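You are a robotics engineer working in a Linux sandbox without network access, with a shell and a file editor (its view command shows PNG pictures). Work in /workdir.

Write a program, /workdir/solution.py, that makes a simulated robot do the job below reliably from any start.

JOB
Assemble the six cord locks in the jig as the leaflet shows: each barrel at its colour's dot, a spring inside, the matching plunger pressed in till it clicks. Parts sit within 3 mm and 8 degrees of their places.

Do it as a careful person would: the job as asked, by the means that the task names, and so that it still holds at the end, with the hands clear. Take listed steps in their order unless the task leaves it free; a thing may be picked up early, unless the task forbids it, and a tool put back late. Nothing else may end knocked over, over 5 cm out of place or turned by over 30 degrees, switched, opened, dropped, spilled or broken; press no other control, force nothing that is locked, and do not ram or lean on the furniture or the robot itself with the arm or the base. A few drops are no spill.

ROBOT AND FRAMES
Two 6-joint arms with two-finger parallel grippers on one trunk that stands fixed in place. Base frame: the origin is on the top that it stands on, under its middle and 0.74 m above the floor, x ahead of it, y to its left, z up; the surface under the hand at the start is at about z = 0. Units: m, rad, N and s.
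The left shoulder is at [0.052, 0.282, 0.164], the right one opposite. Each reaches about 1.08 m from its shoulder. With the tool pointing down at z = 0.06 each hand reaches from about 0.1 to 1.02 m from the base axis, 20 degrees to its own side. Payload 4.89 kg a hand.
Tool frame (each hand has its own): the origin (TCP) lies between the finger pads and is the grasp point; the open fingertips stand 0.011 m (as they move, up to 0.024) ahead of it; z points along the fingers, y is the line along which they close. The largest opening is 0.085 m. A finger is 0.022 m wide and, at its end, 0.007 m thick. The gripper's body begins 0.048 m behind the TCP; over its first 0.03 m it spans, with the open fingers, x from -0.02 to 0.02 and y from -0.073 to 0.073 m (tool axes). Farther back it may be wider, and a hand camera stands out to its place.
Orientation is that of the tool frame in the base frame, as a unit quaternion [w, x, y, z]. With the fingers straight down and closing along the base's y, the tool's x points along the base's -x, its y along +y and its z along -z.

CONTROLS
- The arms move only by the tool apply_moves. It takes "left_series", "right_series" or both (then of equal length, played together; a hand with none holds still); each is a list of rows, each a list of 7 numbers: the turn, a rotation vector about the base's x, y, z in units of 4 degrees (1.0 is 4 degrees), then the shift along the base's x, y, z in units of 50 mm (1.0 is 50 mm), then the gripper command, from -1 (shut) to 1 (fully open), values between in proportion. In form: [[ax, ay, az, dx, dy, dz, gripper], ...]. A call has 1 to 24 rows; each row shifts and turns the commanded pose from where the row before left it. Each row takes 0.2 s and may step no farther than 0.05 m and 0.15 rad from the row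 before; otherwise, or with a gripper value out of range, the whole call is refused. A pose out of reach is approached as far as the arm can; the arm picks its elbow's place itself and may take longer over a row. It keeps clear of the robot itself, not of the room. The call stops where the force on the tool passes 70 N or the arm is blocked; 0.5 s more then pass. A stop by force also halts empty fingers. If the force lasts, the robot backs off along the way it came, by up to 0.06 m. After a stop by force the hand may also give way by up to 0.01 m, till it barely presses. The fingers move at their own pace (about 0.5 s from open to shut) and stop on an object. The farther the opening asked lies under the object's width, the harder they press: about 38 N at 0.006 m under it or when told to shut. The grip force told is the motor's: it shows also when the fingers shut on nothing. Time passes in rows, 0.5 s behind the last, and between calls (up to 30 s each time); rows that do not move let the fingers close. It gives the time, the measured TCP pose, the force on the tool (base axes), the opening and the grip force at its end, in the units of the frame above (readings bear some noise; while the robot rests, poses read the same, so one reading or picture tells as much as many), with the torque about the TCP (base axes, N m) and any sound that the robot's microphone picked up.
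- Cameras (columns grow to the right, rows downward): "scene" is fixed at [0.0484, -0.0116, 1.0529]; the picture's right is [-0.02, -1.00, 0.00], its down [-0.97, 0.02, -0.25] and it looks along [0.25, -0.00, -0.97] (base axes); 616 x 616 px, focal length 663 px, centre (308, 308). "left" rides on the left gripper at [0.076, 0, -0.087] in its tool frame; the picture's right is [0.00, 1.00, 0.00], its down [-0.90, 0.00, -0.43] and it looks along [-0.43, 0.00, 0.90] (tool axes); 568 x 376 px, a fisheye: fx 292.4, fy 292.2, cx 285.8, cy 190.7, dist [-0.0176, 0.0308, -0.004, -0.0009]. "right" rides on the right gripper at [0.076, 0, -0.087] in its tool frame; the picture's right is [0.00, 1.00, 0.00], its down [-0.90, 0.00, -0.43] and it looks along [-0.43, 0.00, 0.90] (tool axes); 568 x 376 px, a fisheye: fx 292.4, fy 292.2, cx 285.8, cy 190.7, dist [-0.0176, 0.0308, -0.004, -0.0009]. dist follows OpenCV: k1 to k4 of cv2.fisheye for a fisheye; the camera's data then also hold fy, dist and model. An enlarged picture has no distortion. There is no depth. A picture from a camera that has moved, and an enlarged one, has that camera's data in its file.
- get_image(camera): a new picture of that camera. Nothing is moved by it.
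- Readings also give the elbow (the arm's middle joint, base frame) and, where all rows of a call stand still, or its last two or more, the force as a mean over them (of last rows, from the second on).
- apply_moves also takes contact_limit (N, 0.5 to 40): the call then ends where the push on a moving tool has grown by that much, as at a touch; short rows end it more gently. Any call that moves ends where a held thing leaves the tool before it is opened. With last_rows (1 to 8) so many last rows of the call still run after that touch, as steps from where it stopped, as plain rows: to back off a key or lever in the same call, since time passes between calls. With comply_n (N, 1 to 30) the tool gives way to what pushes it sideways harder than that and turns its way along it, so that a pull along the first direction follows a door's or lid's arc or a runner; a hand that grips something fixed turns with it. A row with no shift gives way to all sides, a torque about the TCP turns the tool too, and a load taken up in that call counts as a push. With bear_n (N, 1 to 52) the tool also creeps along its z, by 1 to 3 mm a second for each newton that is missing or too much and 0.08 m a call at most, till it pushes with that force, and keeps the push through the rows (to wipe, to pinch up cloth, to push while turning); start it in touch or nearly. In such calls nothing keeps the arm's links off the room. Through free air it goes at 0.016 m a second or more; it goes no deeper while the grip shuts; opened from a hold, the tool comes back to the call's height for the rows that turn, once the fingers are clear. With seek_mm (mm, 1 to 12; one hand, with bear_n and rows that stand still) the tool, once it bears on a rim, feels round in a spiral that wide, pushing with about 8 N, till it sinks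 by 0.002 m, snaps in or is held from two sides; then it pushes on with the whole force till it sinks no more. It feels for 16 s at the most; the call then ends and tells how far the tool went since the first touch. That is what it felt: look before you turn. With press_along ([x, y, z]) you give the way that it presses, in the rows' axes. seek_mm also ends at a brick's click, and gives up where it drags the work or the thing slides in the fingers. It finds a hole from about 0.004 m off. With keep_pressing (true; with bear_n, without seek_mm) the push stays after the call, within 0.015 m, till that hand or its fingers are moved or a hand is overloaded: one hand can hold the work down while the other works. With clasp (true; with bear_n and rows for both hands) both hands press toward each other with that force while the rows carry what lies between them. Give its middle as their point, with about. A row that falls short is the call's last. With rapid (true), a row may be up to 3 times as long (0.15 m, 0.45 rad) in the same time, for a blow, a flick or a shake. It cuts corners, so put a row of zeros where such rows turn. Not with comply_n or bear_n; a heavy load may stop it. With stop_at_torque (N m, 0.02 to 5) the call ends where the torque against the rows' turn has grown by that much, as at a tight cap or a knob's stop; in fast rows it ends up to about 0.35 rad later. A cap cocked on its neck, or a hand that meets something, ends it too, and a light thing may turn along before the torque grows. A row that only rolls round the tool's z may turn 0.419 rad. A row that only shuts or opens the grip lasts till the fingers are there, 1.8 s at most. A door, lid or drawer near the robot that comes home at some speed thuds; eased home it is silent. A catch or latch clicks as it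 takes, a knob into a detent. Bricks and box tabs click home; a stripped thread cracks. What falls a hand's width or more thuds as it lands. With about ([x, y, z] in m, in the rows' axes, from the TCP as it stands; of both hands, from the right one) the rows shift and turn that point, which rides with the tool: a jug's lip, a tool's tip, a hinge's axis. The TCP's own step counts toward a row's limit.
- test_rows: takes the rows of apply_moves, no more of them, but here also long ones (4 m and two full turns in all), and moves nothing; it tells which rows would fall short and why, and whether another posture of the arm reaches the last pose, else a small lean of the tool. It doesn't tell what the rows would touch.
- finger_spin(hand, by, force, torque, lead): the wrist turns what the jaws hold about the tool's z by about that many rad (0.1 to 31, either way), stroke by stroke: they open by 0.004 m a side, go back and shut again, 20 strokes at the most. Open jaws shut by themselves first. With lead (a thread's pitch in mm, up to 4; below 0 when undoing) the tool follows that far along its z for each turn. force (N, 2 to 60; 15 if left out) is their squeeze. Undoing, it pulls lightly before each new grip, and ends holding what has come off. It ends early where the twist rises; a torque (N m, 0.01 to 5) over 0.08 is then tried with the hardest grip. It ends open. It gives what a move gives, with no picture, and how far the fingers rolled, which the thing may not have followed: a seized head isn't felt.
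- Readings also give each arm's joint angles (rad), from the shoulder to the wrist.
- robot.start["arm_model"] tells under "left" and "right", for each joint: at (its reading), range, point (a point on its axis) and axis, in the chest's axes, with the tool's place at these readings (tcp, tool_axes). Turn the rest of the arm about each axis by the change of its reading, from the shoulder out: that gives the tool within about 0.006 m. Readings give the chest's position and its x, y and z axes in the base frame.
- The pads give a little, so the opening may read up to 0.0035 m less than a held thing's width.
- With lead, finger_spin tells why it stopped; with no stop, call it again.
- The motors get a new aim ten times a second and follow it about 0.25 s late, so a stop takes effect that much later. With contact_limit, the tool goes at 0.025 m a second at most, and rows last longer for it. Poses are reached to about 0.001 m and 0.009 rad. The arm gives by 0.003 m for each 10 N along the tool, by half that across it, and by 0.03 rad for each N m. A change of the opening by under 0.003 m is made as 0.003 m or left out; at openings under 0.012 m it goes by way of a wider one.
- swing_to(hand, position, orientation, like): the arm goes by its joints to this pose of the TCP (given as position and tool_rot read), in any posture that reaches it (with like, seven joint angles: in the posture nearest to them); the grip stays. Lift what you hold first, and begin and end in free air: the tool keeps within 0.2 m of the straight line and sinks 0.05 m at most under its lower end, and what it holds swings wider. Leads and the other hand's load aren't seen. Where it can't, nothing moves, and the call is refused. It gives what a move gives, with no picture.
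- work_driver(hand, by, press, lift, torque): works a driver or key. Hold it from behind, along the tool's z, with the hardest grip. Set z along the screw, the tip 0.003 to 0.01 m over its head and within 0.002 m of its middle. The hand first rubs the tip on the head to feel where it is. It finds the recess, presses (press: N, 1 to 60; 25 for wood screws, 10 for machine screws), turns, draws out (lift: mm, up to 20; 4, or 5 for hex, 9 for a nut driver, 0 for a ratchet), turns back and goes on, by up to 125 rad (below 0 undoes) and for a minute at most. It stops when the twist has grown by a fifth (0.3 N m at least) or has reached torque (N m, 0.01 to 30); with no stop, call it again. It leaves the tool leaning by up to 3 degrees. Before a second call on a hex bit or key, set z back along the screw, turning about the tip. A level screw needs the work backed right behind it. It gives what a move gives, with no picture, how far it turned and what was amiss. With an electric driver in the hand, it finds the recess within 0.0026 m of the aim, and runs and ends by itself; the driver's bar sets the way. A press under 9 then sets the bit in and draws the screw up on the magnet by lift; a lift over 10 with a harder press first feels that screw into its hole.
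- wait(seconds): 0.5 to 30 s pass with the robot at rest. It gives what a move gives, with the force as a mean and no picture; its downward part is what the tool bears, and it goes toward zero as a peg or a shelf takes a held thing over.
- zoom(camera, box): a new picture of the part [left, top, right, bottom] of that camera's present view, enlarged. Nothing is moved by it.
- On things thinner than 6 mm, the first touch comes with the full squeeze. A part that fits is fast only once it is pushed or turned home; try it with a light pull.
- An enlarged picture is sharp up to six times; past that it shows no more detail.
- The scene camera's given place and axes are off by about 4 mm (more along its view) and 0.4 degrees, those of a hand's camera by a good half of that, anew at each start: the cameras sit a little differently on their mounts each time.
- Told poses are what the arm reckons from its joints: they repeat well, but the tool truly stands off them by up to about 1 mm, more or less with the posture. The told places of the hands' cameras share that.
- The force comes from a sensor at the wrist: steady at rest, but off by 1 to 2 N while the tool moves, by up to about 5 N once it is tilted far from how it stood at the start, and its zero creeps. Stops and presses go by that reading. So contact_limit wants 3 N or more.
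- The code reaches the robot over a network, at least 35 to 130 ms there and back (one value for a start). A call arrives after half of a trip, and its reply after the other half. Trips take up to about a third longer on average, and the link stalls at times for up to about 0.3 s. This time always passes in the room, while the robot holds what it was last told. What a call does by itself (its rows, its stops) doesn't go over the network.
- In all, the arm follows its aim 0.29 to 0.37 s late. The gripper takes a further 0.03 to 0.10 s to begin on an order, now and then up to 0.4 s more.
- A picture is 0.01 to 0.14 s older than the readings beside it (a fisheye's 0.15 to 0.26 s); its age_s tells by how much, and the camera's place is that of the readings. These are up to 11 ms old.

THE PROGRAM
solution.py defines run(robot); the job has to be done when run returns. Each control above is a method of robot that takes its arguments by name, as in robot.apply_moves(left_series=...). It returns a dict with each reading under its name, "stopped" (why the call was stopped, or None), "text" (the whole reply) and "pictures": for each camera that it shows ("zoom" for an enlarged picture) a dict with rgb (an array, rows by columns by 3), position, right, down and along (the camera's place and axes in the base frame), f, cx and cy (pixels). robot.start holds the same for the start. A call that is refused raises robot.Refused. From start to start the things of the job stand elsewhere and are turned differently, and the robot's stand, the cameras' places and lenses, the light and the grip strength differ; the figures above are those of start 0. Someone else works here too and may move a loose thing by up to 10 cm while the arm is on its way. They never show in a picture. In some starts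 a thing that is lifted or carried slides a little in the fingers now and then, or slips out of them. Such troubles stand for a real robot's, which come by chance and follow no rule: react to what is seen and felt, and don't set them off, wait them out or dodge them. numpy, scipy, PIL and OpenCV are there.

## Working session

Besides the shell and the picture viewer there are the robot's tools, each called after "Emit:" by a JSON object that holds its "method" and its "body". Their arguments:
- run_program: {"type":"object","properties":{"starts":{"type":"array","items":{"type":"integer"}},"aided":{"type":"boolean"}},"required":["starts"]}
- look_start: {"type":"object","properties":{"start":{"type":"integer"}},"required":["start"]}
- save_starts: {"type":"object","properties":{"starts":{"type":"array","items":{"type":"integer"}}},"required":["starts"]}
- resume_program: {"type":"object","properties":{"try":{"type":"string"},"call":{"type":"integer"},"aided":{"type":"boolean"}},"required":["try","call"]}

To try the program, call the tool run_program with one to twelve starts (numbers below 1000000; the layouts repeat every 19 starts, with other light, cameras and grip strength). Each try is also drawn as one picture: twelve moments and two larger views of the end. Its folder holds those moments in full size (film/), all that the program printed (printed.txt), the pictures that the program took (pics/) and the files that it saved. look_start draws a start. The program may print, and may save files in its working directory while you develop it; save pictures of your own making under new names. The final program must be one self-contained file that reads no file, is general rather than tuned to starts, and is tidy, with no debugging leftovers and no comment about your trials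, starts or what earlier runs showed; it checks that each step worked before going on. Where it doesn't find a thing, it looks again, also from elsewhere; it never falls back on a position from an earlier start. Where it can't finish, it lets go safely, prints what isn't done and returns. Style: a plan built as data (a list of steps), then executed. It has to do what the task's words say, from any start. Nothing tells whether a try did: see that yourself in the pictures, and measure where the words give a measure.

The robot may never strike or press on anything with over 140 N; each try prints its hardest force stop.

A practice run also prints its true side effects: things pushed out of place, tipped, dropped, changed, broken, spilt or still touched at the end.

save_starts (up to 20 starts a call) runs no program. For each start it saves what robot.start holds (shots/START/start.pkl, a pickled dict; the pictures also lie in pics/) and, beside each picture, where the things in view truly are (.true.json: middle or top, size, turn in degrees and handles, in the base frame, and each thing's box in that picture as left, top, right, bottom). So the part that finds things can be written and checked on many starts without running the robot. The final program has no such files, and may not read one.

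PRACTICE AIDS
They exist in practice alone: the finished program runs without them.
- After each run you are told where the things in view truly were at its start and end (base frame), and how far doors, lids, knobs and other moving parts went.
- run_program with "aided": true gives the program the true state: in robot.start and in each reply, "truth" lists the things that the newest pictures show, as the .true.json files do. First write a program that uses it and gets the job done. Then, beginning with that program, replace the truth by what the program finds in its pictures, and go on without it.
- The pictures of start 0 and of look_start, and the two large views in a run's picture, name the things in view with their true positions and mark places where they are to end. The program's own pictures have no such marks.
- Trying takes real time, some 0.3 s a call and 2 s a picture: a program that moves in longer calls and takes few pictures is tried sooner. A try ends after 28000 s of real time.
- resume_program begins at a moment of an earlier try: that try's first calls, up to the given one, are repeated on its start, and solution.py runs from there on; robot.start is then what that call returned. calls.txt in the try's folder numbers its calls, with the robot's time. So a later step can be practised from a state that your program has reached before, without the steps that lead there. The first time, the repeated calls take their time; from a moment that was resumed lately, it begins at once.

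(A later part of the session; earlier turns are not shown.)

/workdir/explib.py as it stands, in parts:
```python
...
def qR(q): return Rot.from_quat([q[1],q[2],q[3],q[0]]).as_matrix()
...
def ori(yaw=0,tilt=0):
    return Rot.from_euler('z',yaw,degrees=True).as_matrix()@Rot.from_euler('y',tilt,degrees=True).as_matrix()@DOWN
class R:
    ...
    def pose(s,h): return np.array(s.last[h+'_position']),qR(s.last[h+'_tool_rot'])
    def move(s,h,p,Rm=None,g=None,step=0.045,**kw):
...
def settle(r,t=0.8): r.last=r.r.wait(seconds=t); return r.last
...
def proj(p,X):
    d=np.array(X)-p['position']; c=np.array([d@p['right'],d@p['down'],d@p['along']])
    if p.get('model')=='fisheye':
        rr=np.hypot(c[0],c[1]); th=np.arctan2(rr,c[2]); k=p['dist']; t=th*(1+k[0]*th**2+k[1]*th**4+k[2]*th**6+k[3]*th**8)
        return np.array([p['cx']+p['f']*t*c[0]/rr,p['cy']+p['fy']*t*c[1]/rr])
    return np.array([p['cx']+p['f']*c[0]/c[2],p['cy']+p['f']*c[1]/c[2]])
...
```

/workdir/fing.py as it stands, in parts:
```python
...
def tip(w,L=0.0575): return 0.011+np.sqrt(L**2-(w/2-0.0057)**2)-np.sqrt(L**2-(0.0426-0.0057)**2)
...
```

View /workdir/v/a.png

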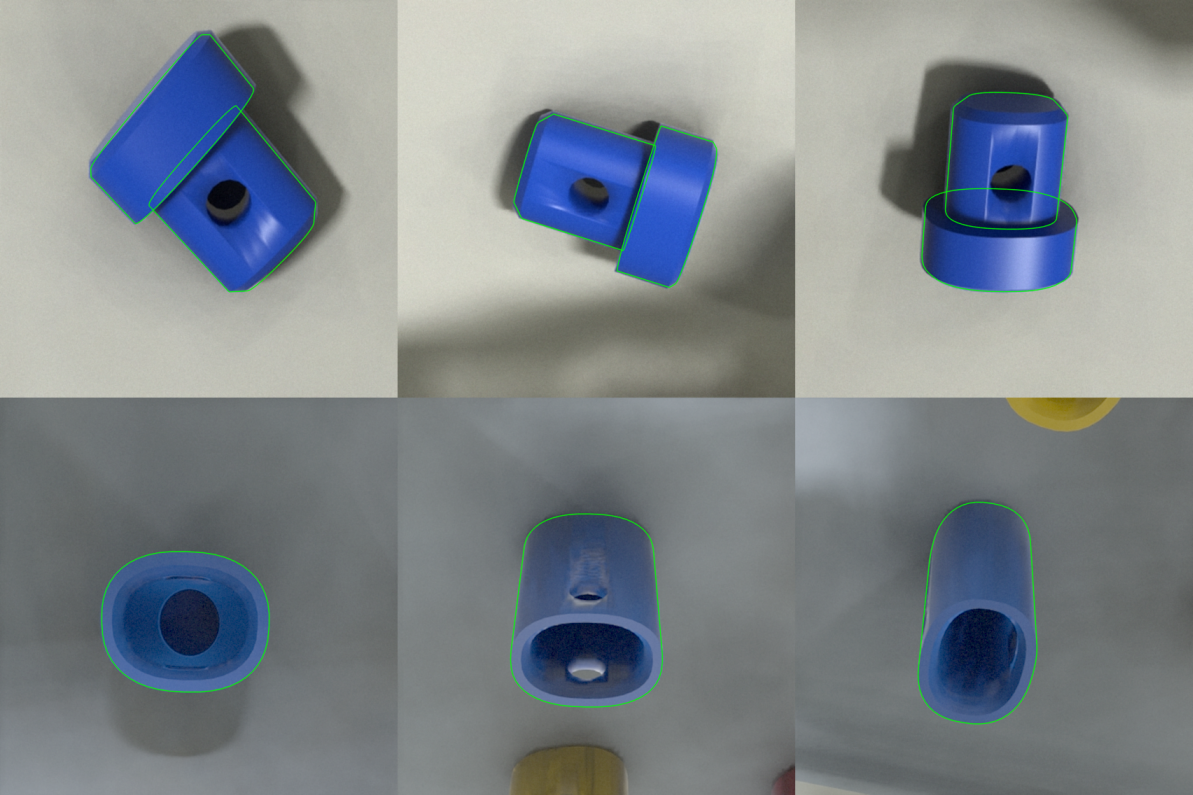

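```bash
cd /workdir
cat explib.py > solution.py; cat >> solution.py <<'E'
def rows(r,h,pts):
    p0,R0=r.pose(h); out=[]
    for p,Rm in pts:
        out.append(list(np.degrees(Rot.from_matrix(Rm@R0.T).as_rotvec())/4)+list((np.array(p)-p0)/0.05)+[-0.3])
        p0,R0=np.array(p),Rm
    return out
def run(robot):
    np.set_printoptions(suppress=True)
    r=R(robot); rng=np.random.default_rng(0)
    cmd=r.pose('right')[0]
    def step(d,n=1,t='',**kw):
        nonlocal cmd
        d=np.array(d)/1000; cmd=cmd+d
        r.last=robot.apply_moves(right_series=[[0,0,0,*(d/n/0.05),-0.3]]*n,**kw); a=r.pose('right')[0]; settle(r,0.5)
        print(t,np.round(d*1000,1),n,'res',np.round((a-cmd)*1000,1),np.round((r.pose('right')[0]-cmd)*1000,1),r.last['right_tool_rot'])
    step((np.array([0.3,-0.1,0.3])-cmd)*1000,8)
    step([0,0,-150],5)
    for k in range(6): step([0,0,-3])
    for k in range(4): step([0,0,-6],4)
    for k in range(4): step([0,0,-6],1,'lim',contact_limit=5)
    for k in range(6):
        e=(r.pose('right')[0]-cmd)*1000
        step([0,0,0],3)
    for k in range(4): step([0,0,1]);step([0,0,-1])
    for k in range(3): step([0,0,5]);step([0,0,-5])
    step([0,0,150],5)
    r.g['right']=-0.3
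    r.move('left',[0.35,0.62,0.35],g=-0.3); r.move('right',[0.33,-0.2,0.25]); settle(r)
    out=[]
    for k in range(420):
        if k%3==0: p=np.array([rng.uniform(0.08,0.16),rng.uniform(-0.12,0.12),0.033])
        elif k%3==1: a=rng.uniform(-0.2,1.6); d=rng.uniform(0.14,0.24); p=np.array([0.06+d*np.cos(a),-0.42+d*np.sin(a),0.033])
        else: p=np.array([rng.uniform(0.15,0.4),rng.uniform(-0.2,0.3),0.05])
        yaw=rng.uniform(-110,170); tilt=rng.choice([0,0,15,30,45,-15,-30,-45]); Rm=ori(yaw,tilt)
        pts=[([0.35,-0.2,0.25],ori(yaw/2)),([0.35,-0.2,0.2],Rm),(p+[0.05,0,0.08],Rm),(p,Rm)]
        a=robot.test_rows(right_series=rows(r,'right',pts)); out.append((p,yaw,tilt,a['text']))
    pickle.dump((out,{k:v for k,v in r.last.items() if k!='pictures'}),open('reach.pkl','wb'))
E
python3 - <<'E'
import pickle,numpy as np
for i in range(19):
    s=pickle.load(open(f'/workdir/shots/{i}/start.pkl','rb'))
    print(i,s['arm_model']['left']['point'][0],s['arm_model']['right']['point'][0],s['left_joint angles'],s['right_joint angles'],s['left_tool_rot'])
E
```

```text
0 [0.06, 0.42, 0.0] [0.06, -0.42, 0.0] [0.058, 0.056, 0.0, 1.595, 1.651, 1.571, 0.058] [0.105, 0.031, 0.0, 1.585, 1.614, 1.571, 0.105] [0.0, 0.0, 1.0, 0.0]
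1 [0.06, 0.42, 0.0] [0.06, -0.42, 0.0] [-0.056, 0.213, 0.0, 1.517, 1.73, 1.571, -0.056] [0.061, -0.099, 0.0, 1.801, 1.702, 1.571, 0.061] [0.0, 0.0, 1.0, 0.0]
2 [0.06, 0.42, 0.0] [0.06, -0.42, 0.0] [-1.669, -0.295, 0.0, 1.943, 1.646, 1.571, -1.669] [0.658, 0.325, 0.0, 1.417, 1.742, 1.569, 0.66] [0.0, 0.0, 1.0, 0.0]
3 [0.06, 0.42, 0.0] [0.06, -0.42, 0.0] [-0.227, 0.171, 0.0, 1.543, 1.716, 1.571, -0.229] [0.304, 0.159, 0.0, 1.604, 1.765, 1.571, 0.305] [0.0, 0.0, 1.0, 0.0]
4 [0.06, 0.42, 0.0] [0.06, -0.42, 0.0] [-0.426, -0.073, 0.0, 1.834, 1.759, 1.571, -0.426] [0.691, 0.105, 0.0, 1.468, 1.574, 1.571, 0.693] [-0.001, 0.0, 1.0, 0.0]
5 [0.06, 0.42, 0.0] [0.06, -0.42, 0.0] [-0.417, -0.265, 0.0, 2.028, 1.763, 1.571, -0.419] [0.552, 0.201, 0.0, 1.569, 1.77, 1.569, 0.552] [-0.001, 0.001, 1.0, 0.0]
6 [0.06, 0.42, 0.0] [0.06, -0.42, 0.0] [-0.485, -0.093, 0.0, 1.791, 1.698, 1.571, -0.487] [0.571, 0.23, 0.0, 1.578, 1.81, 1.571, 0.571] [0.0, 0.001, 1.0, 0.0]
7 [0.06, 0.42, 0.0] [0.06, -0.42, 0.0] [-0.386, -0.117, 0.0, 1.742, 1.623, 1.571, -0.387] [0.353, 0.195, 0.0, 1.389, 1.583, 1.571, 0.353] [-0.001, 0.0, 1.0, 0.0]
8 [0.06, 0.42, 0.0] [0.06, -0.42, 0.0] [-0.23, -0.202, 0.0, 1.789, 1.587, 1.571, -0.23] [0.38, 0.229, 0.0, 1.424, 1.655, 1.569, 0.382] [0.0, 0.001, 1.0, 0.0]
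9 [0.06, 0.42, 0.0] [0.06, -0.42, 0.0] [-1.26, -0.136, 0.0, 1.951, 1.815, 1.571, -1.26] [0.553, 0.199, 0.0, 1.545, 1.744, 1.571, 0.553] [0.0, 0.001, 1.0, 0.0]
10 [0.06, 0.42, 0.0] [0.06, -0.42, 0.0] [0.199, 0.051, 0.0, 1.723, 1.773, 1.571, 0.199] [0.093, -0.07, 0.0, 1.759, 1.689, 1.571, 0.093] [0.0, 0.0, 1.0, 0.0]
11 [0.06, 0.42, 0.0] [0.06, -0.42, 0.0] [-0.115, 0.033, 0.0, 1.791, 1.824, 1.571, -0.115] [0.197, 0.265, 0.0, 1.497, 1.763, 1.571, 0.197] [0.0, 0.0, 1.0, 0.0]
12 [0.06, 0.42, 0.0] [0.06, -0.42, 0.0] [-0.541, -0.321, 0.0, 2.056, 1.735, 1.571, -0.541] [0.564, 0.199, 0.0, 1.375, 1.573, 1.571, 0.564] [0.001, 0.001, 1.0, 0.0]
13 [0.06, 0.42, 0.0] [0.06, -0.42, 0.0] [-0.066, 0.141, 0.0, 1.548, 1.689, 1.571, -0.066] [0.094, 0.093, 0.0, 1.471, 1.564, 1.571, 0.094] [0.0, 0.0, 1.0, 0.0]
14 [0.06, 0.42, 0.0] [0.06, -0.42, 0.0] [-1.319, -0.239, 0.0, 1.824, 1.585, 1.571, -1.318] [0.667, 0.34, 0.0, 1.44, 1.78, 1.571, 0.667] [0.001, -0.001, 1.0, 0.001]
15 [0.06, 0.42, 0.0] [0.06, -0.42, 0.0] [-0.195, -0.108, 0.0, 1.902, 1.794, 1.571, -0.195] [0.559, 0.208, 0.0, 1.552, 1.761, 1.571, 0.559] [0.0, 0.0, 1.0, 0.0]
16 [0.06, 0.42, 0.0] [0.06, -0.42, 0.0] [0.201, 0.031, 0.0, 1.553, 1.587, 1.569, 0.201] [-0.11, 0.065, 0.0, 1.71, 1.775, 1.571, -0.11] [0.0, 0.0, 1.0, -0.001]
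17 [0.06, 0.42, 0.0] [0.06, -0.42, 0.0] [-0.133, 0.033, 0.0, 1.71, 1.742, 1.571, -0.133] [0.222, 0.08, 0.0, 1.735, 1.815, 1.571, 0.222] [0.0, 0.0, 1.0, 0.0]
18 [0.06, 0.42, 0.0] [0.06, -0.42, 0.0] [-1.548, -0.311, 0.0, 1.866, 1.553, 1.571, -1.548] [0.602, 0.253, 0.0, 1.466, 1.719, 1.571, 0.602] [0.0, 0.0, 1.0, -0.001]
```

Emit:
{"method": "run_program", "body": {"starts": [0], "aided": true}}

```text
start 0: the program ran to its end; ended at 110 s after 497 calls; force stops 0; side effects: none; picture: runs/007_start0/film.png
truly, at the start (base frame, m): red barrel middle [0.256, 0.249, 0.018], turned -50.0 degrees; red barrel middle [0.194, 0.263, 0.018], turned -72.0 degrees; small spring middle [0.127, 0.002, 0.008], turned 114.0 degrees; blue barrel middle [0.242, 0.187, 0.018], turned -55.0 degrees; small spring middle [0.127, -0.085, 0.008], turned 10.0 degrees; blue barrel middle [0.232, 0.287, 0.018], turned -38.0 degrees; small spring middle [0.129, -0.116, 0.008], turned 62.0 degrees; yellow barrel middle [0.218, 0.225, 0.018], turned -64.0 degrees; small spring middle [0.149, -0.192, 0.008], turned -96.0 degrees; yellow barrel middle [0.28, 0.211, 0.018], turned -47.0 degrees; small spring middle [0.252, -0.215, 0.008], turned -161.0 degrees; red plunger middle [0.234, -0.277, 0.007], turned 139.0 degrees; red plunger middle [0.527, -0.317, 0.007], turned 27.0 degrees; blue plunger middle [0.312, -0.275, 0.017], turned -90.0 degrees; blue plunger middle [0.357, -0.32, 0.017], turned -90.0 degrees; yellow plunger middle [0.243, -0.333, 0.007], turned 93.0 degrees
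truly, at the end (base frame, m): red barrel middle [0.256, 0.249, 0.018], turned -50.0 degrees; small spring middle [0.093, 0.031, 0.008], turned -34.0 degrees; red barrel middle [0.194, 0.263, 0.018], turned -72.0 degrees; small spring middle [0.127, 0.002, 0.008], turned 114.0 degrees; blue barrel middle [0.242, 0.187, 0.018], turned -55.0 degrees; small spring middle [0.127, -0.085, 0.008], turned 10.0 degrees; blue barrel middle [0.232, 0.287, 0.018], turned -38.0 degrees; small spring middle [0.129, -0.116, 0.008], turned 62.0 degrees; yellow barrel middle [0.218, 0.225, 0.018], turned -64.0 degrees; small spring middle [0.149, -0.192, 0.008], turned -96.0 degrees; yellow barrel middle [0.28, 0.211, 0.018], turned -47.0 degrees; small spring middle [0.252, -0.215, 0.008], turned -161.0 degrees; red plunger middle [0.234, -0.277, 0.007], turned 139.0 degrees; red plunger middle [0.527, -0.317, 0.007], turned 27.0 degrees; blue plunger middle [0.312, -0.275, 0.017], turned -90.0 degrees; blue plunger middle [0.357, -0.32, 0.017], turned -90.0 degrees
, 1.0, 0.0]
 [ 0.  0. -3.] 1 res [-0.1  0.6  0.1] [0.  0.6 0.2] [0.0, 0.0, 1.0, 0.0]
 [ 0.  0. -3.] 1 res [-0.3  0.5  0.1] [-0.3  0.5  0.2] [0.0, 0.0, 1.0, 0.0]
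 [ 0.  0. -3.] 1 res [ 0.1  0.6 -0.1] [0.1 0.5 0. ] [0.0, 0.0, 1.0, 0.0]
 [ 0.  0. -3.] 1 res [-0.2  0.5 -0.2] [-0.2  0.5 -0.1] [0.0, 0.0, 1.0, 0.0]
 [ 0.  0. -3.] 1 res [ 0.1  0.7 -0.1] [ 0.   0.6 -0.1] [0.0, 0.0, 1.0, 0.0]
 [ 0.  0. -6.] 4 res [ 0.   0.2 -0.5] [ 0.   0.2 -0.4] [0.0, 0.0, 1.0, 0.0]
 [ 0.  0. -6.] 4 res [ 0.2  0.4 -0.7] [ 0.1  0.3 -0.6] [0.0, 0.0, 1.0, 0.0]
 [ 0.  0. -6.] 4 res [-0.1  0.1 -0.6] [-0.1  0.1 -0.5] [0.0, 0.0, 1.0, 0.0]
 [ 0.  0. -6.] 4 res [ 0.1  0.3 -0.8] [ 0.1  0.3 -0.8] [0.0, 0.0, 1.0, 0.0]
lim [ 0.  0. -6.] 1 res [ 0.3  0.5 -0.2] [ 0.3  0.5 -0.2] [0.0, 0.0, 1.0, 0.0]
lim [ 0.  0. -6.] 1 res [ 0.5  0.2 -0.4] [ 0.4  0.2 -0.4] [0.0, 0.0, 1.0, 0.0]
lim [ 0.  0. -6.] 1 res [ 0.3  0.5 -0.6] [ 0.3  0.5 -0.5] [0.0, 0.0, 1.0, 0.0]
lim [ 0.  0. -6.] 1 res [0.1 0.1 0. ] [0.1 0.1 0.2] [0.0, 0.0, 1.0, 0.0]
 [0. 0. 0.] 3 res [0.1 0.1 0.1] [0.1 0.1 0.1] [0.0, 0.0, 1.0, 0.0]
 [0. 0. 0.] 3 res [0.1 0.2 0.1] [0.1 0.2 0.1] [0.0, 0.0, 1.0, 0.0]
 [0. 0. 0.] 3 res [0.1 0.1 0.1] [0.1 0.1 0.1] [0.0, 0.0, 1.0, 0.0]
 [0. 0. 0.] 3 res [0.1 0.2 0.2] [0.1 0.1 0.1] [0.0, 0.0, 1.0, 0.0]
 [0. 0. 0.] 3 res [0.1 0.2 0.2] [0.1 0.2 0.1] [0.0, 0.0, 1.0, 0.0]
 [0. 0. 0.] 3 res [0.1 0.1 0.1] [0.1 0.1 0.1] [0.0, 0.0, 1.0, 0.0]
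 [0. 0. 1.] 1 res [ 0.1  0.2 -0.9] [ 0.1  0.1 -0.9] [0.0, 0.0, 1.0, 0.0]
 [ 0.  0. -1.] 1 res [0.1 0.1 0.1] [0.1 0.1 0.1] [0.0, 0.0, 1.0, 0.0]
 [0. 0. 1.] 1 res [ 0.1  0.2 -0.8] [ 0.1  0.2 -0.9] [0.0, 0.0, 1.0, 0.0]
 [ 0.  0. -1.] 1 res [0.1 0.1 0.1] [0.1 0.1 0.1] [0.0, 0.0, 1.0, 0.0]
 [0. 0. 1.] 1 res [ 0.1  0.2 -0.8] [ 0.1  0.1 -0.9] [0.0, 0.0, 1.0, 0.0]
 [ 0.  0. -1.] 1 res [0.1 0.1 0.1] [0.1 0.2 0.2] [0.0, 0.0, 1.0, 0.0]
 [0. 0. 1.] 1 res [ 0.1  0.1 -0.9] [ 0.1  0.1 -0.9] [0.0, 0.0, 1.0, 0.0]
 [ 0.  0. -1.] 1 res [0.1 0.1 0.1] [0.1 0.2 0.2] [0.0, 0.0, 1.0, 0.0]
 [0. 0. 5.] 1 res [ 0.3  0.1 -0.8] [ 0.3  0.1 -1. ] [0.0, 0.0, 1.0, 0.0]
 [ 0.  0. -5.] 1 res [ 0.1  0.4 -0.2] [ 0.1  0.4 -0.1] [0.0, 0.0, 1.0, 0.0]
 [0. 0. 5.] 1 res [ 0.2  0.3 -0.3] [ 0.2  0.3 -0.4] [0.0, 0.0, 1.0, 0.0]
 [ 0.  0. -5.] 1 res [ 0.2  0.4 -0.7] [ 0.2  0.4 -0.5] [0.0, 0.0, 1.0, 0.0]
 [0. 0. 5.] 1 res [ 0.3  0.3 -0.4] [ 0.3  0.3 -0.6] [0.0, 0.0, 1.0, 0.0]
 [ 0.  0. -5.] 1 res [ 0.3  0.3 -0.6] [ 0.3  0.3 -0.6] [0.0, 0.0, 1.0, 0.0]
 [  0.   0. 150.] 5 res [-0.4 -0.3 -0.5] [-0.3 -0.2 -0.3] [0.0, 0.0, 1.0, 0.0]
```

```bash
cd /workdir; cat runs/007_start0/printed.txt | head -12
```

```text
 [-248.1  134.3  -29.3] 8 res [ 0.1  0.3 -0.6] [ 0.4  0.2 -0.6] [0.0, 0.0, 1.0, 0.0]
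 [   0.    0. -150.] 5 res [ 0.   0.5 -0.7] [-0.1  0.4 -0.5] [0.0, 0.0, 1.0, 0.0]
 [ 0.  0. -3.] 1 res [-0.2  0.8  0. ] [-0.2  0.8  0. ] [0.0, 0.0, 1.0, 0.0]
 [ 0.  0. -3.] 1 res [-0.1  0.6  0.1] [0.  0.6 0.2] [0.0, 0.0, 1.0, 0.0]
 [ 0.  0. -3.] 1 res [-0.3  0.5  0.1] [-0.3  0.5  0.2] [0.0, 0.0, 1.0, 0.0]
 [ 0.  0. -3.] 1 res [ 0.1  0.6 -0.1] [0.1 0.5 0. ] [0.0, 0.0, 1.0, 0.0]
 [ 0.  0. -3.] 1 res [-0.2  0.5 -0.2] [-0.2  0.5 -0.1] [0.0, 0.0, 1.0, 0.0]
 [ 0.  0. -3.] 1 res [ 0.1  0.7 -0.1] [ 0.   0.6 -0.1] [0.0, 0.0, 1.0, 0.0]
 [ 0.  0. -6.] 4 res [ 0.   0.2 -0.5] [ 0.   0.2 -0.4] [0.0, 0.0, 1.0, 0.0]
 [ 0.  0. -6.] 4 res [ 0.2  0.4 -0.7] [ 0.1  0.3 -0.6] [0.0, 0.0, 1.0, 0.0]
 [ 0.  0. -6.] 4 res [-0.1  0.1 -0.6] [-0.1  0.1 -0.5] [0.0, 0.0, 1.0, 0.0]
 [ 0.  0. -6.] 4 res [ 0.1  0.3 -0.8] [ 0.1  0.3 -0.8] [0.0, 0.0, 1.0, 0.0]
```

```bash
cd /workdir; export OMP_NUM_THREADS=1; cat > t2.py <<'E'
import pickle,numpy as np,cv2,re,collections
from explib import proj
out,last=pickle.load(open('runs/007_start0/reach.pkl','rb'))
print(collections.Counter(re.sub(r'[-\d.]+','#',re.sub(r'short by.*','',re.sub(r'row [\d, ]+','row ',t[3]))) for t in out))
ims=[]
for i,box in ((11,(430,60,616,400)),(8,(440,150,616,420)),(13,(440,60,616,440)),(18,(0,200,200,440)),(0,(220,400,400,616))):
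    p=pickle.load(open(f'shots/{i}/start.pkl','rb'))['pictures']['scene']; im=cv2.resize(p['rgb'][:,:,::-1],None,fx=2,fy=2,interpolation=cv2.INTER_CUBIC)
    def line(a,b,c): cv2.line(im,tuple((proj(p,a)*2+0.5).astype(int)),tuple((proj(p,b)*2+0.5).astype(int)),c,1)
    for z in (0,0.05,0.1,0.15):
        line([-0.1,0,z],[0.1,0,z],(0,255,0))
    for x in (-0.1,-0.05,0,0.05,0.1): line([x,0,0],[x,0,0.5],(0,0,255))
    c=im[box[1]*2:box[3]*2,box[0]*2:box[2]*2]; ims.append(cv2.copyMakeBorder(c,0,760-c.shape[0],0,0,0))
cv2.imwrite('v/a.png',np.hstack(ims[:4]))
E
python3 t2.py
```

```text
Counter({'every row is in reach': 266, "right hand would fall short: row (row : the arm would meet the robot's body; ": 124, 'right hand would fall short: row (row : the arm would meet the other arm; ': 21, 'right hand would fall short: row (row : joint # at its end (# is at the shoulder); ': 9})
```

View /workdir/v/a.png

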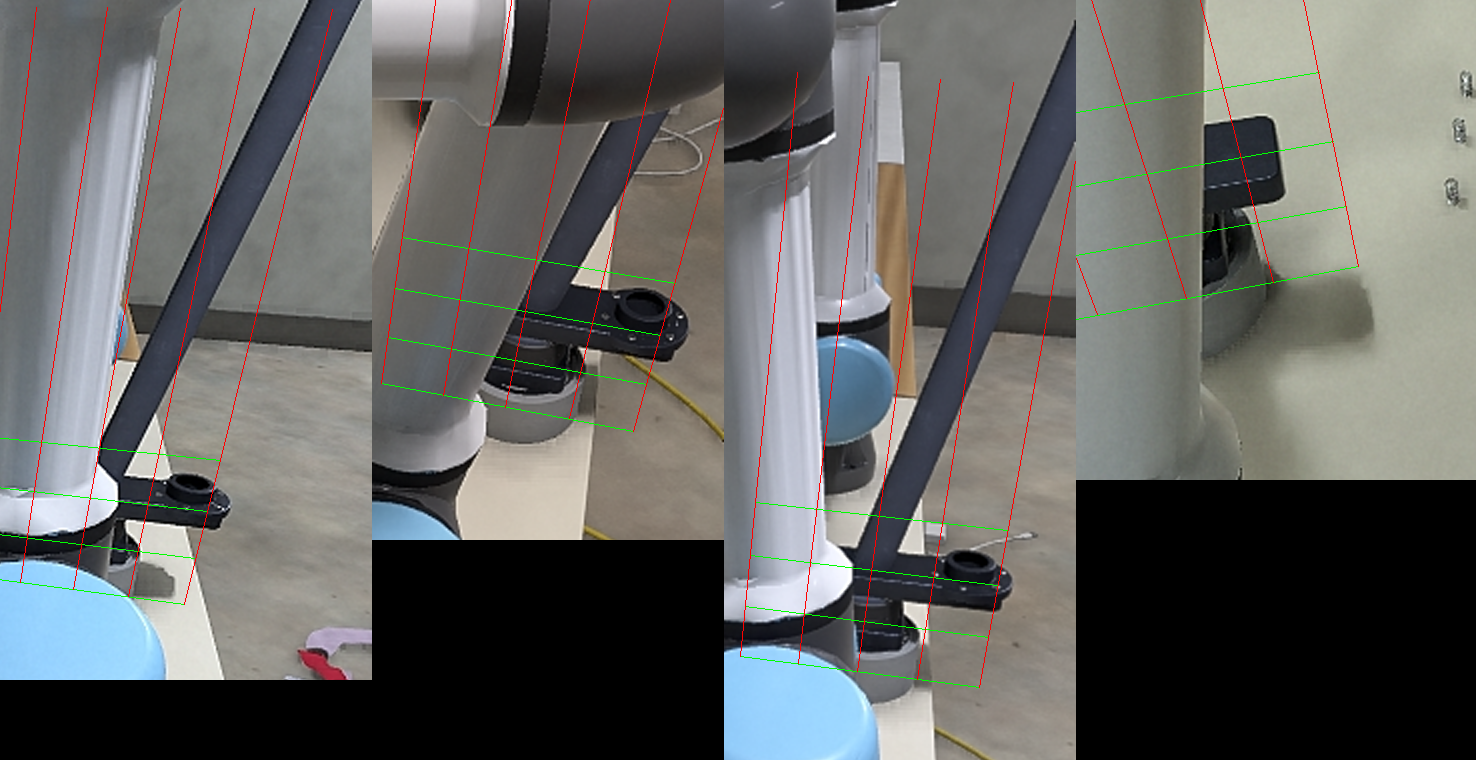

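```bash
mkdir -p /workdir/src; cd /workdir; cat > src/a_core.py <<'E'
"""Assembles six cord locks in their jig: barrels, then springs, then plungers.

The hand cameras survey the table.  Each part is then looked at closely, gripped
in a way that suits both its place and its seat, measured in the fingers, set in
by feel and checked.  Units are m, rad and N; poses are 4x4 matrices.
"""
from dataclasses import dataclass, field

import cv2
import numpy as np
from scipy.ndimage import map_coordinates
from scipy.spatial.transform import Rotation

MM = 1e-3
DEG = np.pi / 180
X, Y, Z = np.eye(3)


class Trouble(Exception):
    """A step went wrong in a way that a new attempt may mend."""


# ---------------------------------------------------------------- geometry

def turn(vector):
    return Rotation.from_rotvec(vector).as_matrix()


def rotvec(matrix):
    return Rotation.from_matrix(matrix).as_rotvec()


def pose(place=(0, 0, 0), axes=None):
    out = np.eye(4)
    out[:3, 3] = place
    if axes is not None:
        out[:3, :3] = axes
    return out


def inverse(T):
    return pose(-T[:3, :3].T @ T[:3, 3], T[:3, :3].T)


def carry(T, points):
    return np.asarray(points) @ T[:3, :3].T + T[:3, 3]


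def shifted(T, step):
    return pose(T[:3, 3] + step, T[:3, :3])


def unit(v):
    return v / (np.linalg.norm(v, axis=-1, keepdims=True) + 1e-12)


def cross(a, b):
    return np.array([a[1] * b[2] - a[2] * b[1], a[2] * b[0] - a[0] * b[2], a[0] * b[1] - a[1] * b[0]])


def wrap(angle):
    return (angle + np.pi) % (2 * np.pi) - np.pi


def heading(v):
    return np.arctan2(v[1], v[0])


def apart(a, b):
    """Distance of two places as seen from above."""
    return float(np.hypot(a[0] - b[0], a[1] - b[1]))


def tool_axes(yaw, lean=0.0):
    """Fingers down, camera toward -x at yaw 0.  A positive lean raises the camera's side."""
    return turn(Z * yaw) @ turn(Y * lean) @ np.diag([-1.0, 1.0, -1.0])


@dataclass
class Box:
    """An obstacle: a box with rounded edges."""
    frame: np.ndarray
    half: tuple
    radius: float = 0.0

    def distance(self, points):
        q = np.abs((points - self.frame[:3, 3]) @ self.frame[:3, :3]) - self.half + self.radius
        return np.linalg.norm(np.maximum(q, 0), axis=-1) + np.minimum(q.max(-1), 0) - self.radius

    def corners(self):
        signs = np.array([[x, y, z] for x in (-1, 1) for y in (-1, 1) for z in (-1, 1)])
        return carry(self.frame, signs * self.half)


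def capsule(a, b, radius):
    a, b = np.asarray(a, float), np.asarray(b, float)
    z = unit(b - a)
    x = unit(cross(z, X if abs(z[0]) < 0.9 else Y))
    return Box(pose((a + b) / 2, np.c_[x, cross(z, x), z]), (radius, radius, np.linalg.norm(b - a) / 2 + radius), radius)


def clearance(balls, boxes, far=0.05):
    """The least gap between balls (rows of x, y, z, radius) and boxes, capped at far."""
    middle = balls[:, :3].mean(0)
    spread = np.max(np.linalg.norm(balls[:, :3] - middle, axis=1) + balls[:, 3])
    least = far
    for box in boxes:
        if box.distance(middle) - spread < least:
            least = min(least, float(np.min(box.distance(balls[:, :3]) - balls[:, 3])))
    return least


def balls_along(a, b, radius, spacing):
    count = max(2, int(np.ceil(np.linalg.norm(np.subtract(b, a)) / spacing)) + 1)
    return np.c_[np.linspace(a, b, count), np.full(count, radius)]


def carry_balls(T, balls):
    return np.c_[carry(T, balls[:, :3]), balls[:, 3]]
E
cat > src/b_body.py <<'E'


# ---------------------------------------------------------------- the robot's shape

SIDE = {"left": 1, "right": -1}
OTHER = {"left": "right", "right": "left"}
FULL_GAP = 0.085
PAD_HALF, PAD_LENGTH, PAD_THICK, PAD_CORNER = 0.011, 0.03735, 0.0066, 0.0048
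UPPER_ARM, FOREARM, ARM_OFFSET, WRIST_LINK, TOOL_LENGTH, SHOULDER_Z = 0.425, 0.392, 0.134, 0.1, 0.242, 0.163
JOINT_RANGE = np.array([[-2.96, 2.96], [-1.65, 1.95], [0.04, 2.86], [-1.15, 4.76], [0.0, 2.96], [-3.05, 3.05]])
MAST = [Box(pose((0, 0, 0.02)), (0.05, 0.05, 0.06), 0.04),
        Box(pose((-0.025, 0, 0.089)), (0.095, 0.026, 0.011)),
        capsule((0, 0, 0.1), (-0.165, 0, 0.85), 0.02),
        Box(pose((-0.12, 0, 0.88)), (0.08, 0.07, 0.07), 0.02)]


def tip(gap):
    """How far the fingertips stand ahead of the TCP at this opening."""
    return np.sqrt(0.0575 ** 2 - (gap / 2 - 0.0057) ** 2) - 0.0331


def pad_outline(gap):
    """The corners of a pad's face as (x, z) in the tool frame."""
    arc = np.linspace(0, np.pi / 2, 6)
    corner = np.c_[PAD_HALF - PAD_CORNER * (1 - np.cos(arc)), tip(gap) - PAD_CORNER * (1 - np.sin(arc))]
    root = tip(gap) - PAD_LENGTH
    return np.vstack([[[PAD_HALF, root]], corner, corner[::-1] * [-1, 1], [[-PAD_HALF, root]]])


def hand_balls(gap):
    """The gripper and its camera as balls in the tool frame."""
    y, end, outline = gap / 2, tip(gap), pad_outline(gap)
    finger = [balls_along((a[0], face, a[1]), (b[0], face, b[1]), 0, 0.005)
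              for a, b in zip(outline, outline[1:]) for face in (y, y + PAD_THICK)]
    for x in (-0.0045, 0.0045):
        finger.append(balls_along((x, y + 0.0095, end - 0.007), (x, y + 0.0095, end - 0.04), 0.0035, 0.005))
    for x in (-0.013, 0, 0.013):
        finger.append(balls_along((x, y + 0.007, end - 0.044), (x, 0.013, -0.064), 0.0075, 0.01))
    for x in (-0.008, 0.008):
        finger.append(balls_along((x, y + 0.025, end - 0.05), (x, 0.056 + 0.09 * gap, -0.076 - 0.2 * gap), 0.008, 0.01))
    finger = np.vstack(finger)
    body = [balls_along((0, -0.022, -0.068), (0, 0.022, -0.068), 0.022, 0.015),
            balls_along((0, 0, -0.11), (0, 0, -0.15), 0.043, 0.02),
            balls_along((0.082, -0.006, -0.099), (0.082, 0.006, -0.099), 0.019, 0.012),
            balls_along((0.04, 0, -0.12), (0.07, 0, -0.105), 0.009, 0.01),
            balls_along((-0.044, 0, -0.092), (-0.044, 0, -0.11), 0.021, 0.01)]
    return np.vstack([finger, finger * [1, -1, 1, 1], *body])


def arm_base(name):
    return np.array([0.06, 0.42 * SIDE[name], 0])


def arm_posture(name, T):
    """Joint angles and link capsules (from, to, radius) for a tool pose, or None out of reach."""
    side, base = SIDE[name], arm_base(name)
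    along = T[:3, 2]
    wrist = T[:3, 3] - TOOL_LENGTH * along
    if apart(wrist, base) < ARM_OFFSET + 0.01:
        return None
    azimuth = heading(wrist - base) + side * np.arcsin(ARM_OFFSET / apart(wrist, base))
    out = np.array([np.cos(azimuth), np.sin(azimuth), 0])
    inward = -side * cross(Z, out)
    link = unit(-side * cross(along, inward))
    hub = base + Z * SHOULDER_Z
    reach = wrist - WRIST_LINK * link - hub
    r, h = reach @ out, reach[2]
    bend = (r * r + h * h - UPPER_ARM ** 2 - FOREARM ** 2) / (2 * UPPER_ARM * FOREARM)
    if abs(bend) > 1:
        return None
    elbow = np.arccos(bend)
    lift = np.arctan2(r, h) - np.arctan2(FOREARM * np.sin(elbow), UPPER_ARM + FOREARM * bend)
    pitch = lift + elbow - np.arctan2(-link[2], link @ out)
    roll = side * np.arctan2(cross(link, T[:3, 0]) @ along, -link @ T[:3, 0])
    joints = np.array([-side * wrap(azimuth), lift, elbow, wrap(pitch - 1.8) + 1.8,
                       np.arccos(np.clip(along @ inward, -1, 1)), roll])
    knee = hub + UPPER_ARM * (np.sin(lift) * out + np.cos(lift) * Z)
    root = hub + r * out + h * Z
    links = [(base + 0.06 * Z, hub + 0.02 * Z, 0.062),
             (hub + 0.04 * inward, hub + 0.15 * inward, 0.062),
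             (hub + 0.138 * inward, knee + 0.138 * inward, 0.052),
             (knee + 0.02 * inward, knee + 0.15 * inward, 0.06),
             (knee + 0.007 * inward, root + 0.007 * inward, 0.042),
             (root - 0.01 * inward, root + 0.12 * inward, 0.042),
             (root + ARM_OFFSET * inward - 0.015 * link, wrist, 0.042),
             (wrist - 0.02 * along, wrist + 0.09 * along, 0.042)]
    return joints, links


def joint_margin(joints):
    return float(min(np.min(joints - JOINT_RANGE[:, 0]), np.min(JOINT_RANGE[:, 1] - joints)))


def link_balls(links):
    return np.vstack([balls_along(a, b, radius, 0.03) for a, b, radius in links])
E
cat > t3.py <<'E'
import pickle,re
exec(open('src/a_core.py').read()+open('src/b_body.py').read())
from explib import ori,qR
out,last=pickle.load(open('runs/007_start0/reach.pkl','rb'))
np.set_printoptions(suppress=True,precision=3,linewidth=200)
for h in('left','right'):
    T=pose(last[h+'_position'],qR(last[h+'_tool_rot'])); print(arm_posture(h,T)[0],last[h+'_joint angles'])
L=pickle.load(open('runs/006_start15/log.pkl','rb'))
for e in (L[2],L[6],L[-2]):
    h=e['cam'];T=pose(e['read'][h+'_position'],qR(e['read'][h+'_tool_rot'])); print(arm_posture(h,T)[0],e['read'][h+'_joint angles'])
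other=[capsule(*l) for l in arm_posture('left',pose(last['left_position'],qR(last['left_tool_rot'])))[1]]
hb=hand_balls(0.03); print(len(hb))
res=[]
for p,yaw,tilt,text in out:
    m=re.search(r'short: row ([\d, ]+)',text); rows=m.group(1).strip() if m else ''
    if rows not in('','4'): continue
    T=pose(p,ori(yaw,tilt)); a=arm_posture('right',T)
    if a is None: print('noik',text[:60]); continue
    j,links=a; H=carry_balls(T,hb); own=[capsule(*l) for l in links[:3]]
    c=[clearance(H,MAST,1),clearance(link_balls(links[4:]),MAST,1),clearance(H,own,1),clearance(link_balls(links[6:]),own,1),clearance(np.vstack([H,link_balls(links)]),other,1)]
    res.append((min(c),int(np.argmin(c)),joint_margin(j),rows=='',text[35:90],yaw,tilt))
res.sort()
for k in range(5):
    print(k,'ok ',[round(r[0]*1000) for r in res if r[1]==k and r[3]][:14]); print(k,'bad',[round(r[0]*1000) for r in res if r[1]==k and not r[3] and 'joint' not in r[4]][-14:])
print([(round(r[2],2)) for r in res if 'joint' in r[4]], sorted(round(r[2],2) for r in res if r[3])[:5])
for r in [r for r in res if not r[3] and r[0]>0.015]: print(r)
E
python3 t3.py
```

```text
[-0.995 -0.397  1.873  1.477  1.571 -0.995] [-0.995, -0.396, 0.0, 1.876, 1.478, 1.571, -0.995]
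[ 0.289 -0.399  2.131  1.732  1.571  0.289] [0.29, -0.398, 0.0, 2.133, 1.735, 1.571, 0.29]
[ 0.813  0.192  1.969  2.159  1.569 -0.758] [0.813, 0.192, 0.0, 1.97, 2.162, 1.569, -0.757]
[0.809 0.192 1.972 2.163 1.568 3.059] [0.81, 0.194, 0.0, 1.974, 2.166, 1.567, 3.06]
[-0.205 -0.289  2.613  2.319  1.573 -1.605] [-0.204, -0.284, 0.0, 2.615, 2.325, 1.573, -1.602]
273
noik right hand would fall short: row 4 (row 4: the arm would mee
0 ok  [-31, -20, -19, -19, -18, -18, -17, -16, -16, -15, -12, -12, -12, -12]
0 bad [-30, -30, -27, -26, -19, -12]
1 ok  [-5, 20, 28, 33, 37, 37, 43, 43, 70, 85, 87, 107, 108, 119]
1 bad [-48, -37, -21, -13, -11]
2 ok  [19, 21, 31, 32, 33, 34, 39, 40, 42, 46, 48, 50, 54, 58]
2 bad [-30, -24, -20, -18, -15, -14, -12, -11, -5, -4, -4, -3, 6, 11]
3 ok  [39, 40, 47, 55, 66, 75, 75, 76, 87, 88, 107, 111, 113, 116]
3 bad [14, 15, 15, 17, 17, 21, 22, 24, 24, 24, 25, 26, 28, 30]
4 ok  [12, 12, 12, 15, 19, 19, 20, 20, 20, 25, 25, 31, 35, 35]
4 bad [-31, -27, -25, -25, -15, -10, -8, -4, -2, 11]
[-0.09, -0.03, -0.06, -0.04] [0.0, 0.01, 0.03, 0.05, 0.05]
(0.015145889532839518, 3, 0.03558283578116139, False, "(row 4: the arm would meet the robot's body; short by 0", 116.71901725557777, np.int64(15))
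(0.01654623550089926, 3, 0.037492666771343774, False, "(row 4: the arm would meet the robot's body; short by 0", 160.23662081134592, np.int64(0))
(0.017306784754715213, 3, 0.04578579269508065, False, "(row 4: the arm would meet the robot's body; short by 0", 69.73383810362549, np.int64(-30))
(0.02045869473095147, 0, -0.08686634179863839, False, '(row 4: joint 6 at its end (1 is at the shoulder); shor', -107.97469828854054, np.int64(-15))
(0.02090658980889127, 3, 0.050318320192311194, False, "(row 4: the arm would meet the robot's body; short by 0", 139.3013819193836, np.int64(0))
(0.021531373885295614, 3, 0.05214108796364636, False, "(row 4: the arm would meet the robot's body; short by 0", -19.700454622954, np.int64(0))
(0.02381784233904472, 3, 0.054141858614784155, False, "(row 4: the arm would meet the robot's body; short by 0", 87.62984091758952, np.int64(15))
(0.024346884909575074, 3, 0.06032056200625702, False, "(row 4: the arm would meet the robot's body; short by 0", 59.85801721481036, np.int64(0))
(0.024361552810421412, 3, 0.06036304398976844, False, "(row 4: the arm would meet the robot's body; short by 0", 120.38599726648485, np.int64(0))
(0.025472028101820678, 3, 0.06357587878074877, False, "(row 4: the arm would meet the robot's body; short by 0", 114.0539215301815, np.int64(0))
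(0.026054579144838115, 3, 0.06049159023999495, False, "(row 4: the arm would meet the robot's body; short by 0", 107.28886268453857, np.int64(-15))
(0.02606590564115473, 2, -0.032834467605069584, False, '(row 4: joint 6 at its end (1 is at the shoulder); shor', 134.586336713805, np.int64(-15))
(0.027588824173726108, 3, 0.06968377876507237, False, "(row 4: the arm would meet the robot's body; short by 0", -100.43699829000877, np.int64(0))
(0.029125537126071997, 2, -0.0649684184147512, False, '(row 4: joint 6 at its end (1 is at the shoulder); shor', 136.4274739651395, np.int64(-45))
(0.030203559336514064, 3, 0.07590963196009914, False, "(row 4: the arm would meet the robot's body; short by 0", -103.97441359471108, np.int64(-15))
(0.032109951299499145, 2, -0.042859299882522794, False, '(row 4: joint 6 at its end (1 is at the shoulder); shor', 163.40945014209245, np.int64(-15))
```

```bash
cd /workdir
cat > src/c_camera.py <<'E'


# ---------------------------------------------------------------- cameras

CAMERA_TILT = np.arctan2(0.4305, 0.9026)
CAMERA_MOUNT = pose((0.076, 0, -0.087), turn(Y * -CAMERA_TILT) @ np.array([Y, -X, Z]).T)
FISHEYE_CENTRE_ROW = 0.5


class View:
    """A picture, the place of the camera that took it, and the hand that carried the camera."""

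    def __init__(self, picture, tool, mount, gap):
        self.picture, self.tool, self.mount, self.gap = picture, tool, mount, gap
        self.rgb = picture["rgb"]
        self.size = np.array(self.rgb.shape[1::-1])
        self.focal = np.array([picture["f"], picture.get("fy", picture["f"])])
        self.centre = np.array([picture["cx"], picture["cy"]])
        self.warp = None
        if picture.get("model") == "fisheye":
            angle = np.linspace(0, 1.45, 146)
            self.warp = angle, angle * np.polyval([*picture["dist"][::-1], 1], angle ** 2)
        self.frame = tool @ mount
        self.eye = self.frame[:3, 3]

    def project(self, points):
        p = (np.asarray(points) - self.eye) @ self.frame[:3, :3]
        if self.warp is None:
            return self.centre + self.focal * p[..., :2] / np.maximum(p[..., 2:], 1e-3)
        side = np.linalg.norm(p[..., :2], axis=-1, keepdims=True) + 1e-12
        return self.centre + self.focal * p[..., :2] / side * np.interp(np.arctan2(side, p[..., 2:]), *self.warp)

    def rays(self, pixels):
        p = (np.asarray(pixels, float) - self.centre) / self.focal
        ahead = np.ones_like(p[..., :1])
        if self.warp is not None:
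            side = np.linalg.norm(p, axis=-1, keepdims=True) + 1e-12
            angle = np.interp(side, *self.warp[::-1])
            p, ahead = p / side * np.sin(angle), np.cos(angle)
        return unit(np.concatenate([p, ahead], -1)) @ self.frame[:3, :3].T

    def at_height(self, pixels, z):
        """Where the rays through these pixels come down to the height z."""
        rays = self.rays(pixels)
        return self.eye + rays * (z - self.eye[2]) / np.minimum(rays[..., 2:], -1e-3)

    def scale(self, point):
        """Pixels per metre at this point."""
        across = unit(cross(self.frame[:3, 1], point - self.eye))
        return float(np.linalg.norm(self.project(point + MM * across) - self.project(point))) / MM

    def shows(self, pixels, margin=0):
        return np.all((pixels >= margin) & (pixels <= self.size - 1 - margin), axis=-1)

    def mask(self, solids, grow=0):
        """The pixels that these convex solids (arrays of corners) cover."""
        out = np.zeros(self.rgb.shape[:2], np.uint8)
        for solid in solids:
            ahead = solid[(solid - self.eye) @ self.frame[:3, 2] > 0.01]
            if len(ahead) > 2:
                hull = cv2.convexHull(np.clip(self.project(ahead), -2e4, 2e4).astype(np.float32))
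                cv2.fillConvexPoly(out, np.round(hull * 8).astype(np.int32), 1, cv2.LINE_8, 3)
        if grow:
            out = cv2.dilate(out, cv2.getStructuringElement(cv2.MORPH_ELLIPSE, (2 * grow + 1,) * 2))
        return out > 0

    def sample(self, image, pixels):
        where = [pixels[..., 1], pixels[..., 0]]
        if image.ndim == 2:
            return map_coordinates(image, where, order=1, mode="nearest", output=np.float32)
        return np.stack([self.sample(image[..., k], pixels) for k in range(image.shape[2])], -1)
E
sed -i '/^FISHEYE_CENTRE_ROW/d' src/c_camera.py
cat > src/d_motion.py <<'E'


# ---------------------------------------------------------------- moving the hands

ROW_SHIFT, ROW_TURN, MOST_ROWS = 0.05, 4 * DEG, 24
STRIDE, SWIVEL = 0.04, 0.14


def split_yaw(axes):
    """A tool orientation as a yaw and the tilt (a rotation vector) that is left."""
    yaw = heading(axes[:, 1]) - np.pi / 2
    return yaw, rotvec(turn(Z * -yaw) @ axes @ tool_axes(0).T)


def line(a, b, laps=0, stride=STRIDE):
    """Poses from a (left out) to b, a row apart; the yaw goes so many laps the long way round."""
    (yaw, tilt), (end_yaw, end_tilt) = split_yaw(a[:3, :3]), split_yaw(b[:3, :3])
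    spin = wrap(end_yaw - yaw) + 2 * np.pi * laps
    step = b[:3, 3] - a[:3, 3]
    count = int(max(np.linalg.norm(step) / stride, np.hypot(spin, np.linalg.norm(end_tilt - tilt)) / SWIVEL)) + 1
    return [pose(a[:3, 3] + s * step, turn(Z * (yaw + s * spin)) @ turn(tilt + s * (end_tilt - tilt)) @ tool_axes(0))
            for s in np.arange(1, count + 1) / count]


class Hand:
    """One arm with its gripper and camera."""

    def __init__(self, robot, name, readings):
        self.robot, self.name, self.readings = robot, name, readings
        self.lens = robot.start["pictures"][name]
        self.mount = CAMERA_MOUNT
        self.aim = self.pose
        self.asked = FULL_GAP
        self.rested = True

    def read(self, what):
        return self.readings[f"{self.name}_{what}"]

    @property
    def pose(self):
        w, *xyz = self.read("tool_rot")
        return pose(self.read("position"), Rotation.from_quat([*xyz, w]).as_matrix())

    @property
    def gap(self):
        return self.read("finger_gap")

    def send(self, rows, **options):
        grip = float(np.clip(2 * self.asked / FULL_GAP - 1, -1, 1))
        series = [[*map(float, row), grip] for row in rows]
        reply = self.robot.apply_moves(**{f"{self.name}_series": series}, **options)
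        self.readings.update(reply)
        self.rested = False
        return reply

    def follow(self, poses, **options):
        """Goes through the poses; returns the last reply."""
        for first in range(0, len(poses), MOST_ROWS):
            rows = []
            for T in poses[first:first + MOST_ROWS]:
                rows.append([*rotvec(T[:3, :3] @ self.aim[:3, :3].T) / ROW_TURN, *(T[:3, 3] - self.aim[:3, 3]) / ROW_SHIFT])
                self.aim = T
            reply = self.send(rows, **options)
            if reply["stopped"] or not self.is_at(self.aim):
                self.rest()
                if reply["stopped"] or not self.is_at(self.aim):
                    self.aim = self.pose
                    break
        return reply

    def is_at(self, T, slack=3 * MM):
        error = inverse(T) @ self.pose
        return np.linalg.norm(error[:3, 3]) < slack and np.linalg.norm(rotvec(error[:3, :3])) < 2 * DEG

    def move(self, T, stride=STRIDE, **options):
        return self.follow(line(self.aim, T, stride=stride), **options)

    def grip(self, gap):
        if gap != self.asked:
            self.asked = gap
            self.send([[0] * 6])

    def rest(self):
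        if not self.rested:
            self.readings.update(self.robot.wait(seconds=0.5))
            self.rested = True

    def blind_view(self, tool=None):
        """What the camera would cover from this pose, without a picture taken."""
        return View(self.lens, self.pose if tool is None else tool, self.mount, self.gap)

    def look(self, points=None):
        """A picture: the whole of it, or enlarged to hold these points."""
        self.rest()
        if points is None:
            picture = self.robot.get_image(camera=self.name)["pictures"][self.name]
        else:
            view = self.blind_view()
            pixels = view.project(points)
            half = np.clip(np.ptp(pixels, axis=0).max() / 2, view.size[0] / 12, view.size[1] / 2 - 1)
            middle = np.clip((pixels.min(0) + pixels.max(0)) / 2, half, view.size - half)
            box = [int(v) for v in (*(middle - half), *(middle + half))]
            picture = self.robot.zoom(camera=self.name, box=box)["pictures"]["zoom"]
        told = Rotation.from_matrix(np.c_[picture["right"], picture["down"], picture["along"]]).as_matrix()
        tool = pose(self.read("position"), told @ CAMERA_MOUNT[:3, :3].T)
        return View(picture, tool, self.mount, self.gap)


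def viewpoint(point, yaw, slant, distance):
    """The tool pose whose camera sees the point clear of the fingers, this far off the plumb line."""
    off_axis = 13 * DEG
    axes = tool_axes(yaw, off_axis - slant)
    sight = axes @ [-np.sin(off_axis), 0, np.cos(off_axis)]
    return pose(point - distance * sight - axes @ CAMERA_MOUNT[:3, 3], axes)


def park_pose(name, inward=0.0):
    """High above the table, the shoulder turned inward by this angle."""
    azimuth = -SIDE[name] * inward
    return pose(arm_base(name) + turn(Z * azimuth) @ [0.32, -SIDE[name] * ARM_OFFSET, 0.58], tool_axes(azimuth))
E
cat > dev_log.py <<'E'


import pickle
VIEWS=[]
_look=Hand.look
def _logged(self,points=None):
    v=_look(self,points); VIEWS.append(dict(hand=self.name,picture=v.picture,tool=v.tool,mount=v.mount,gap=v.gap,t=self.readings['t'])); return v
Hand.look=_logged
def dump():
    pickle.dump([{**v,'picture':{k:(x if k!='rgb' else cv2.imencode('.png',x)[1]) for k,x in v['picture'].items()}} for v in VIEWS],open('views.pkl','wb'))
E
cat src/[a-d]_*.py dev_log.py > solution.py; cat >> solution.py <<'E'
def square(p,h): return np.array(p)+np.array([[h,h,0],[h,-h,0],[-h,h,0],[-h,-h,0]])
def run(robot):
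    rd=dict(robot.start); H={n:Hand(robot,n,rd) for n in SIDE}
    def go(h,T):
        r=h.move(T)
        if not h.is_at(T): print('short',h.name,T[:3,3],r['stopped'])
    for h in H.values():
        go(h,shifted(h.pose,[0,0,0.1]))
    for n in ('left','right'): go(H[n],park_pose(n))
    for n,ys in (('right',(-0.46,-0.23,0.0)),('left',(0.42,0.21))):
        h=H[n]; h.look()
        for k,y in enumerate(ys):
            for x,sl in ((0.18,-15),(0.44,12))[::1 if k%2 else -1]:
                p=np.array([x,y,0]); go(h,viewpoint(p,0,sl*DEG,0.47)); h.look(square(p,0.14))
                if x<0.3 and k==1: h.look(carry(h.pose,[[0,0.06,0.012],[0,-0.06,0.012]]))
                if x>0.3 and abs(y)<0.25: h.look()
        go(h,park_pose(n))
    dump()
E
```

```text
(no output)
```

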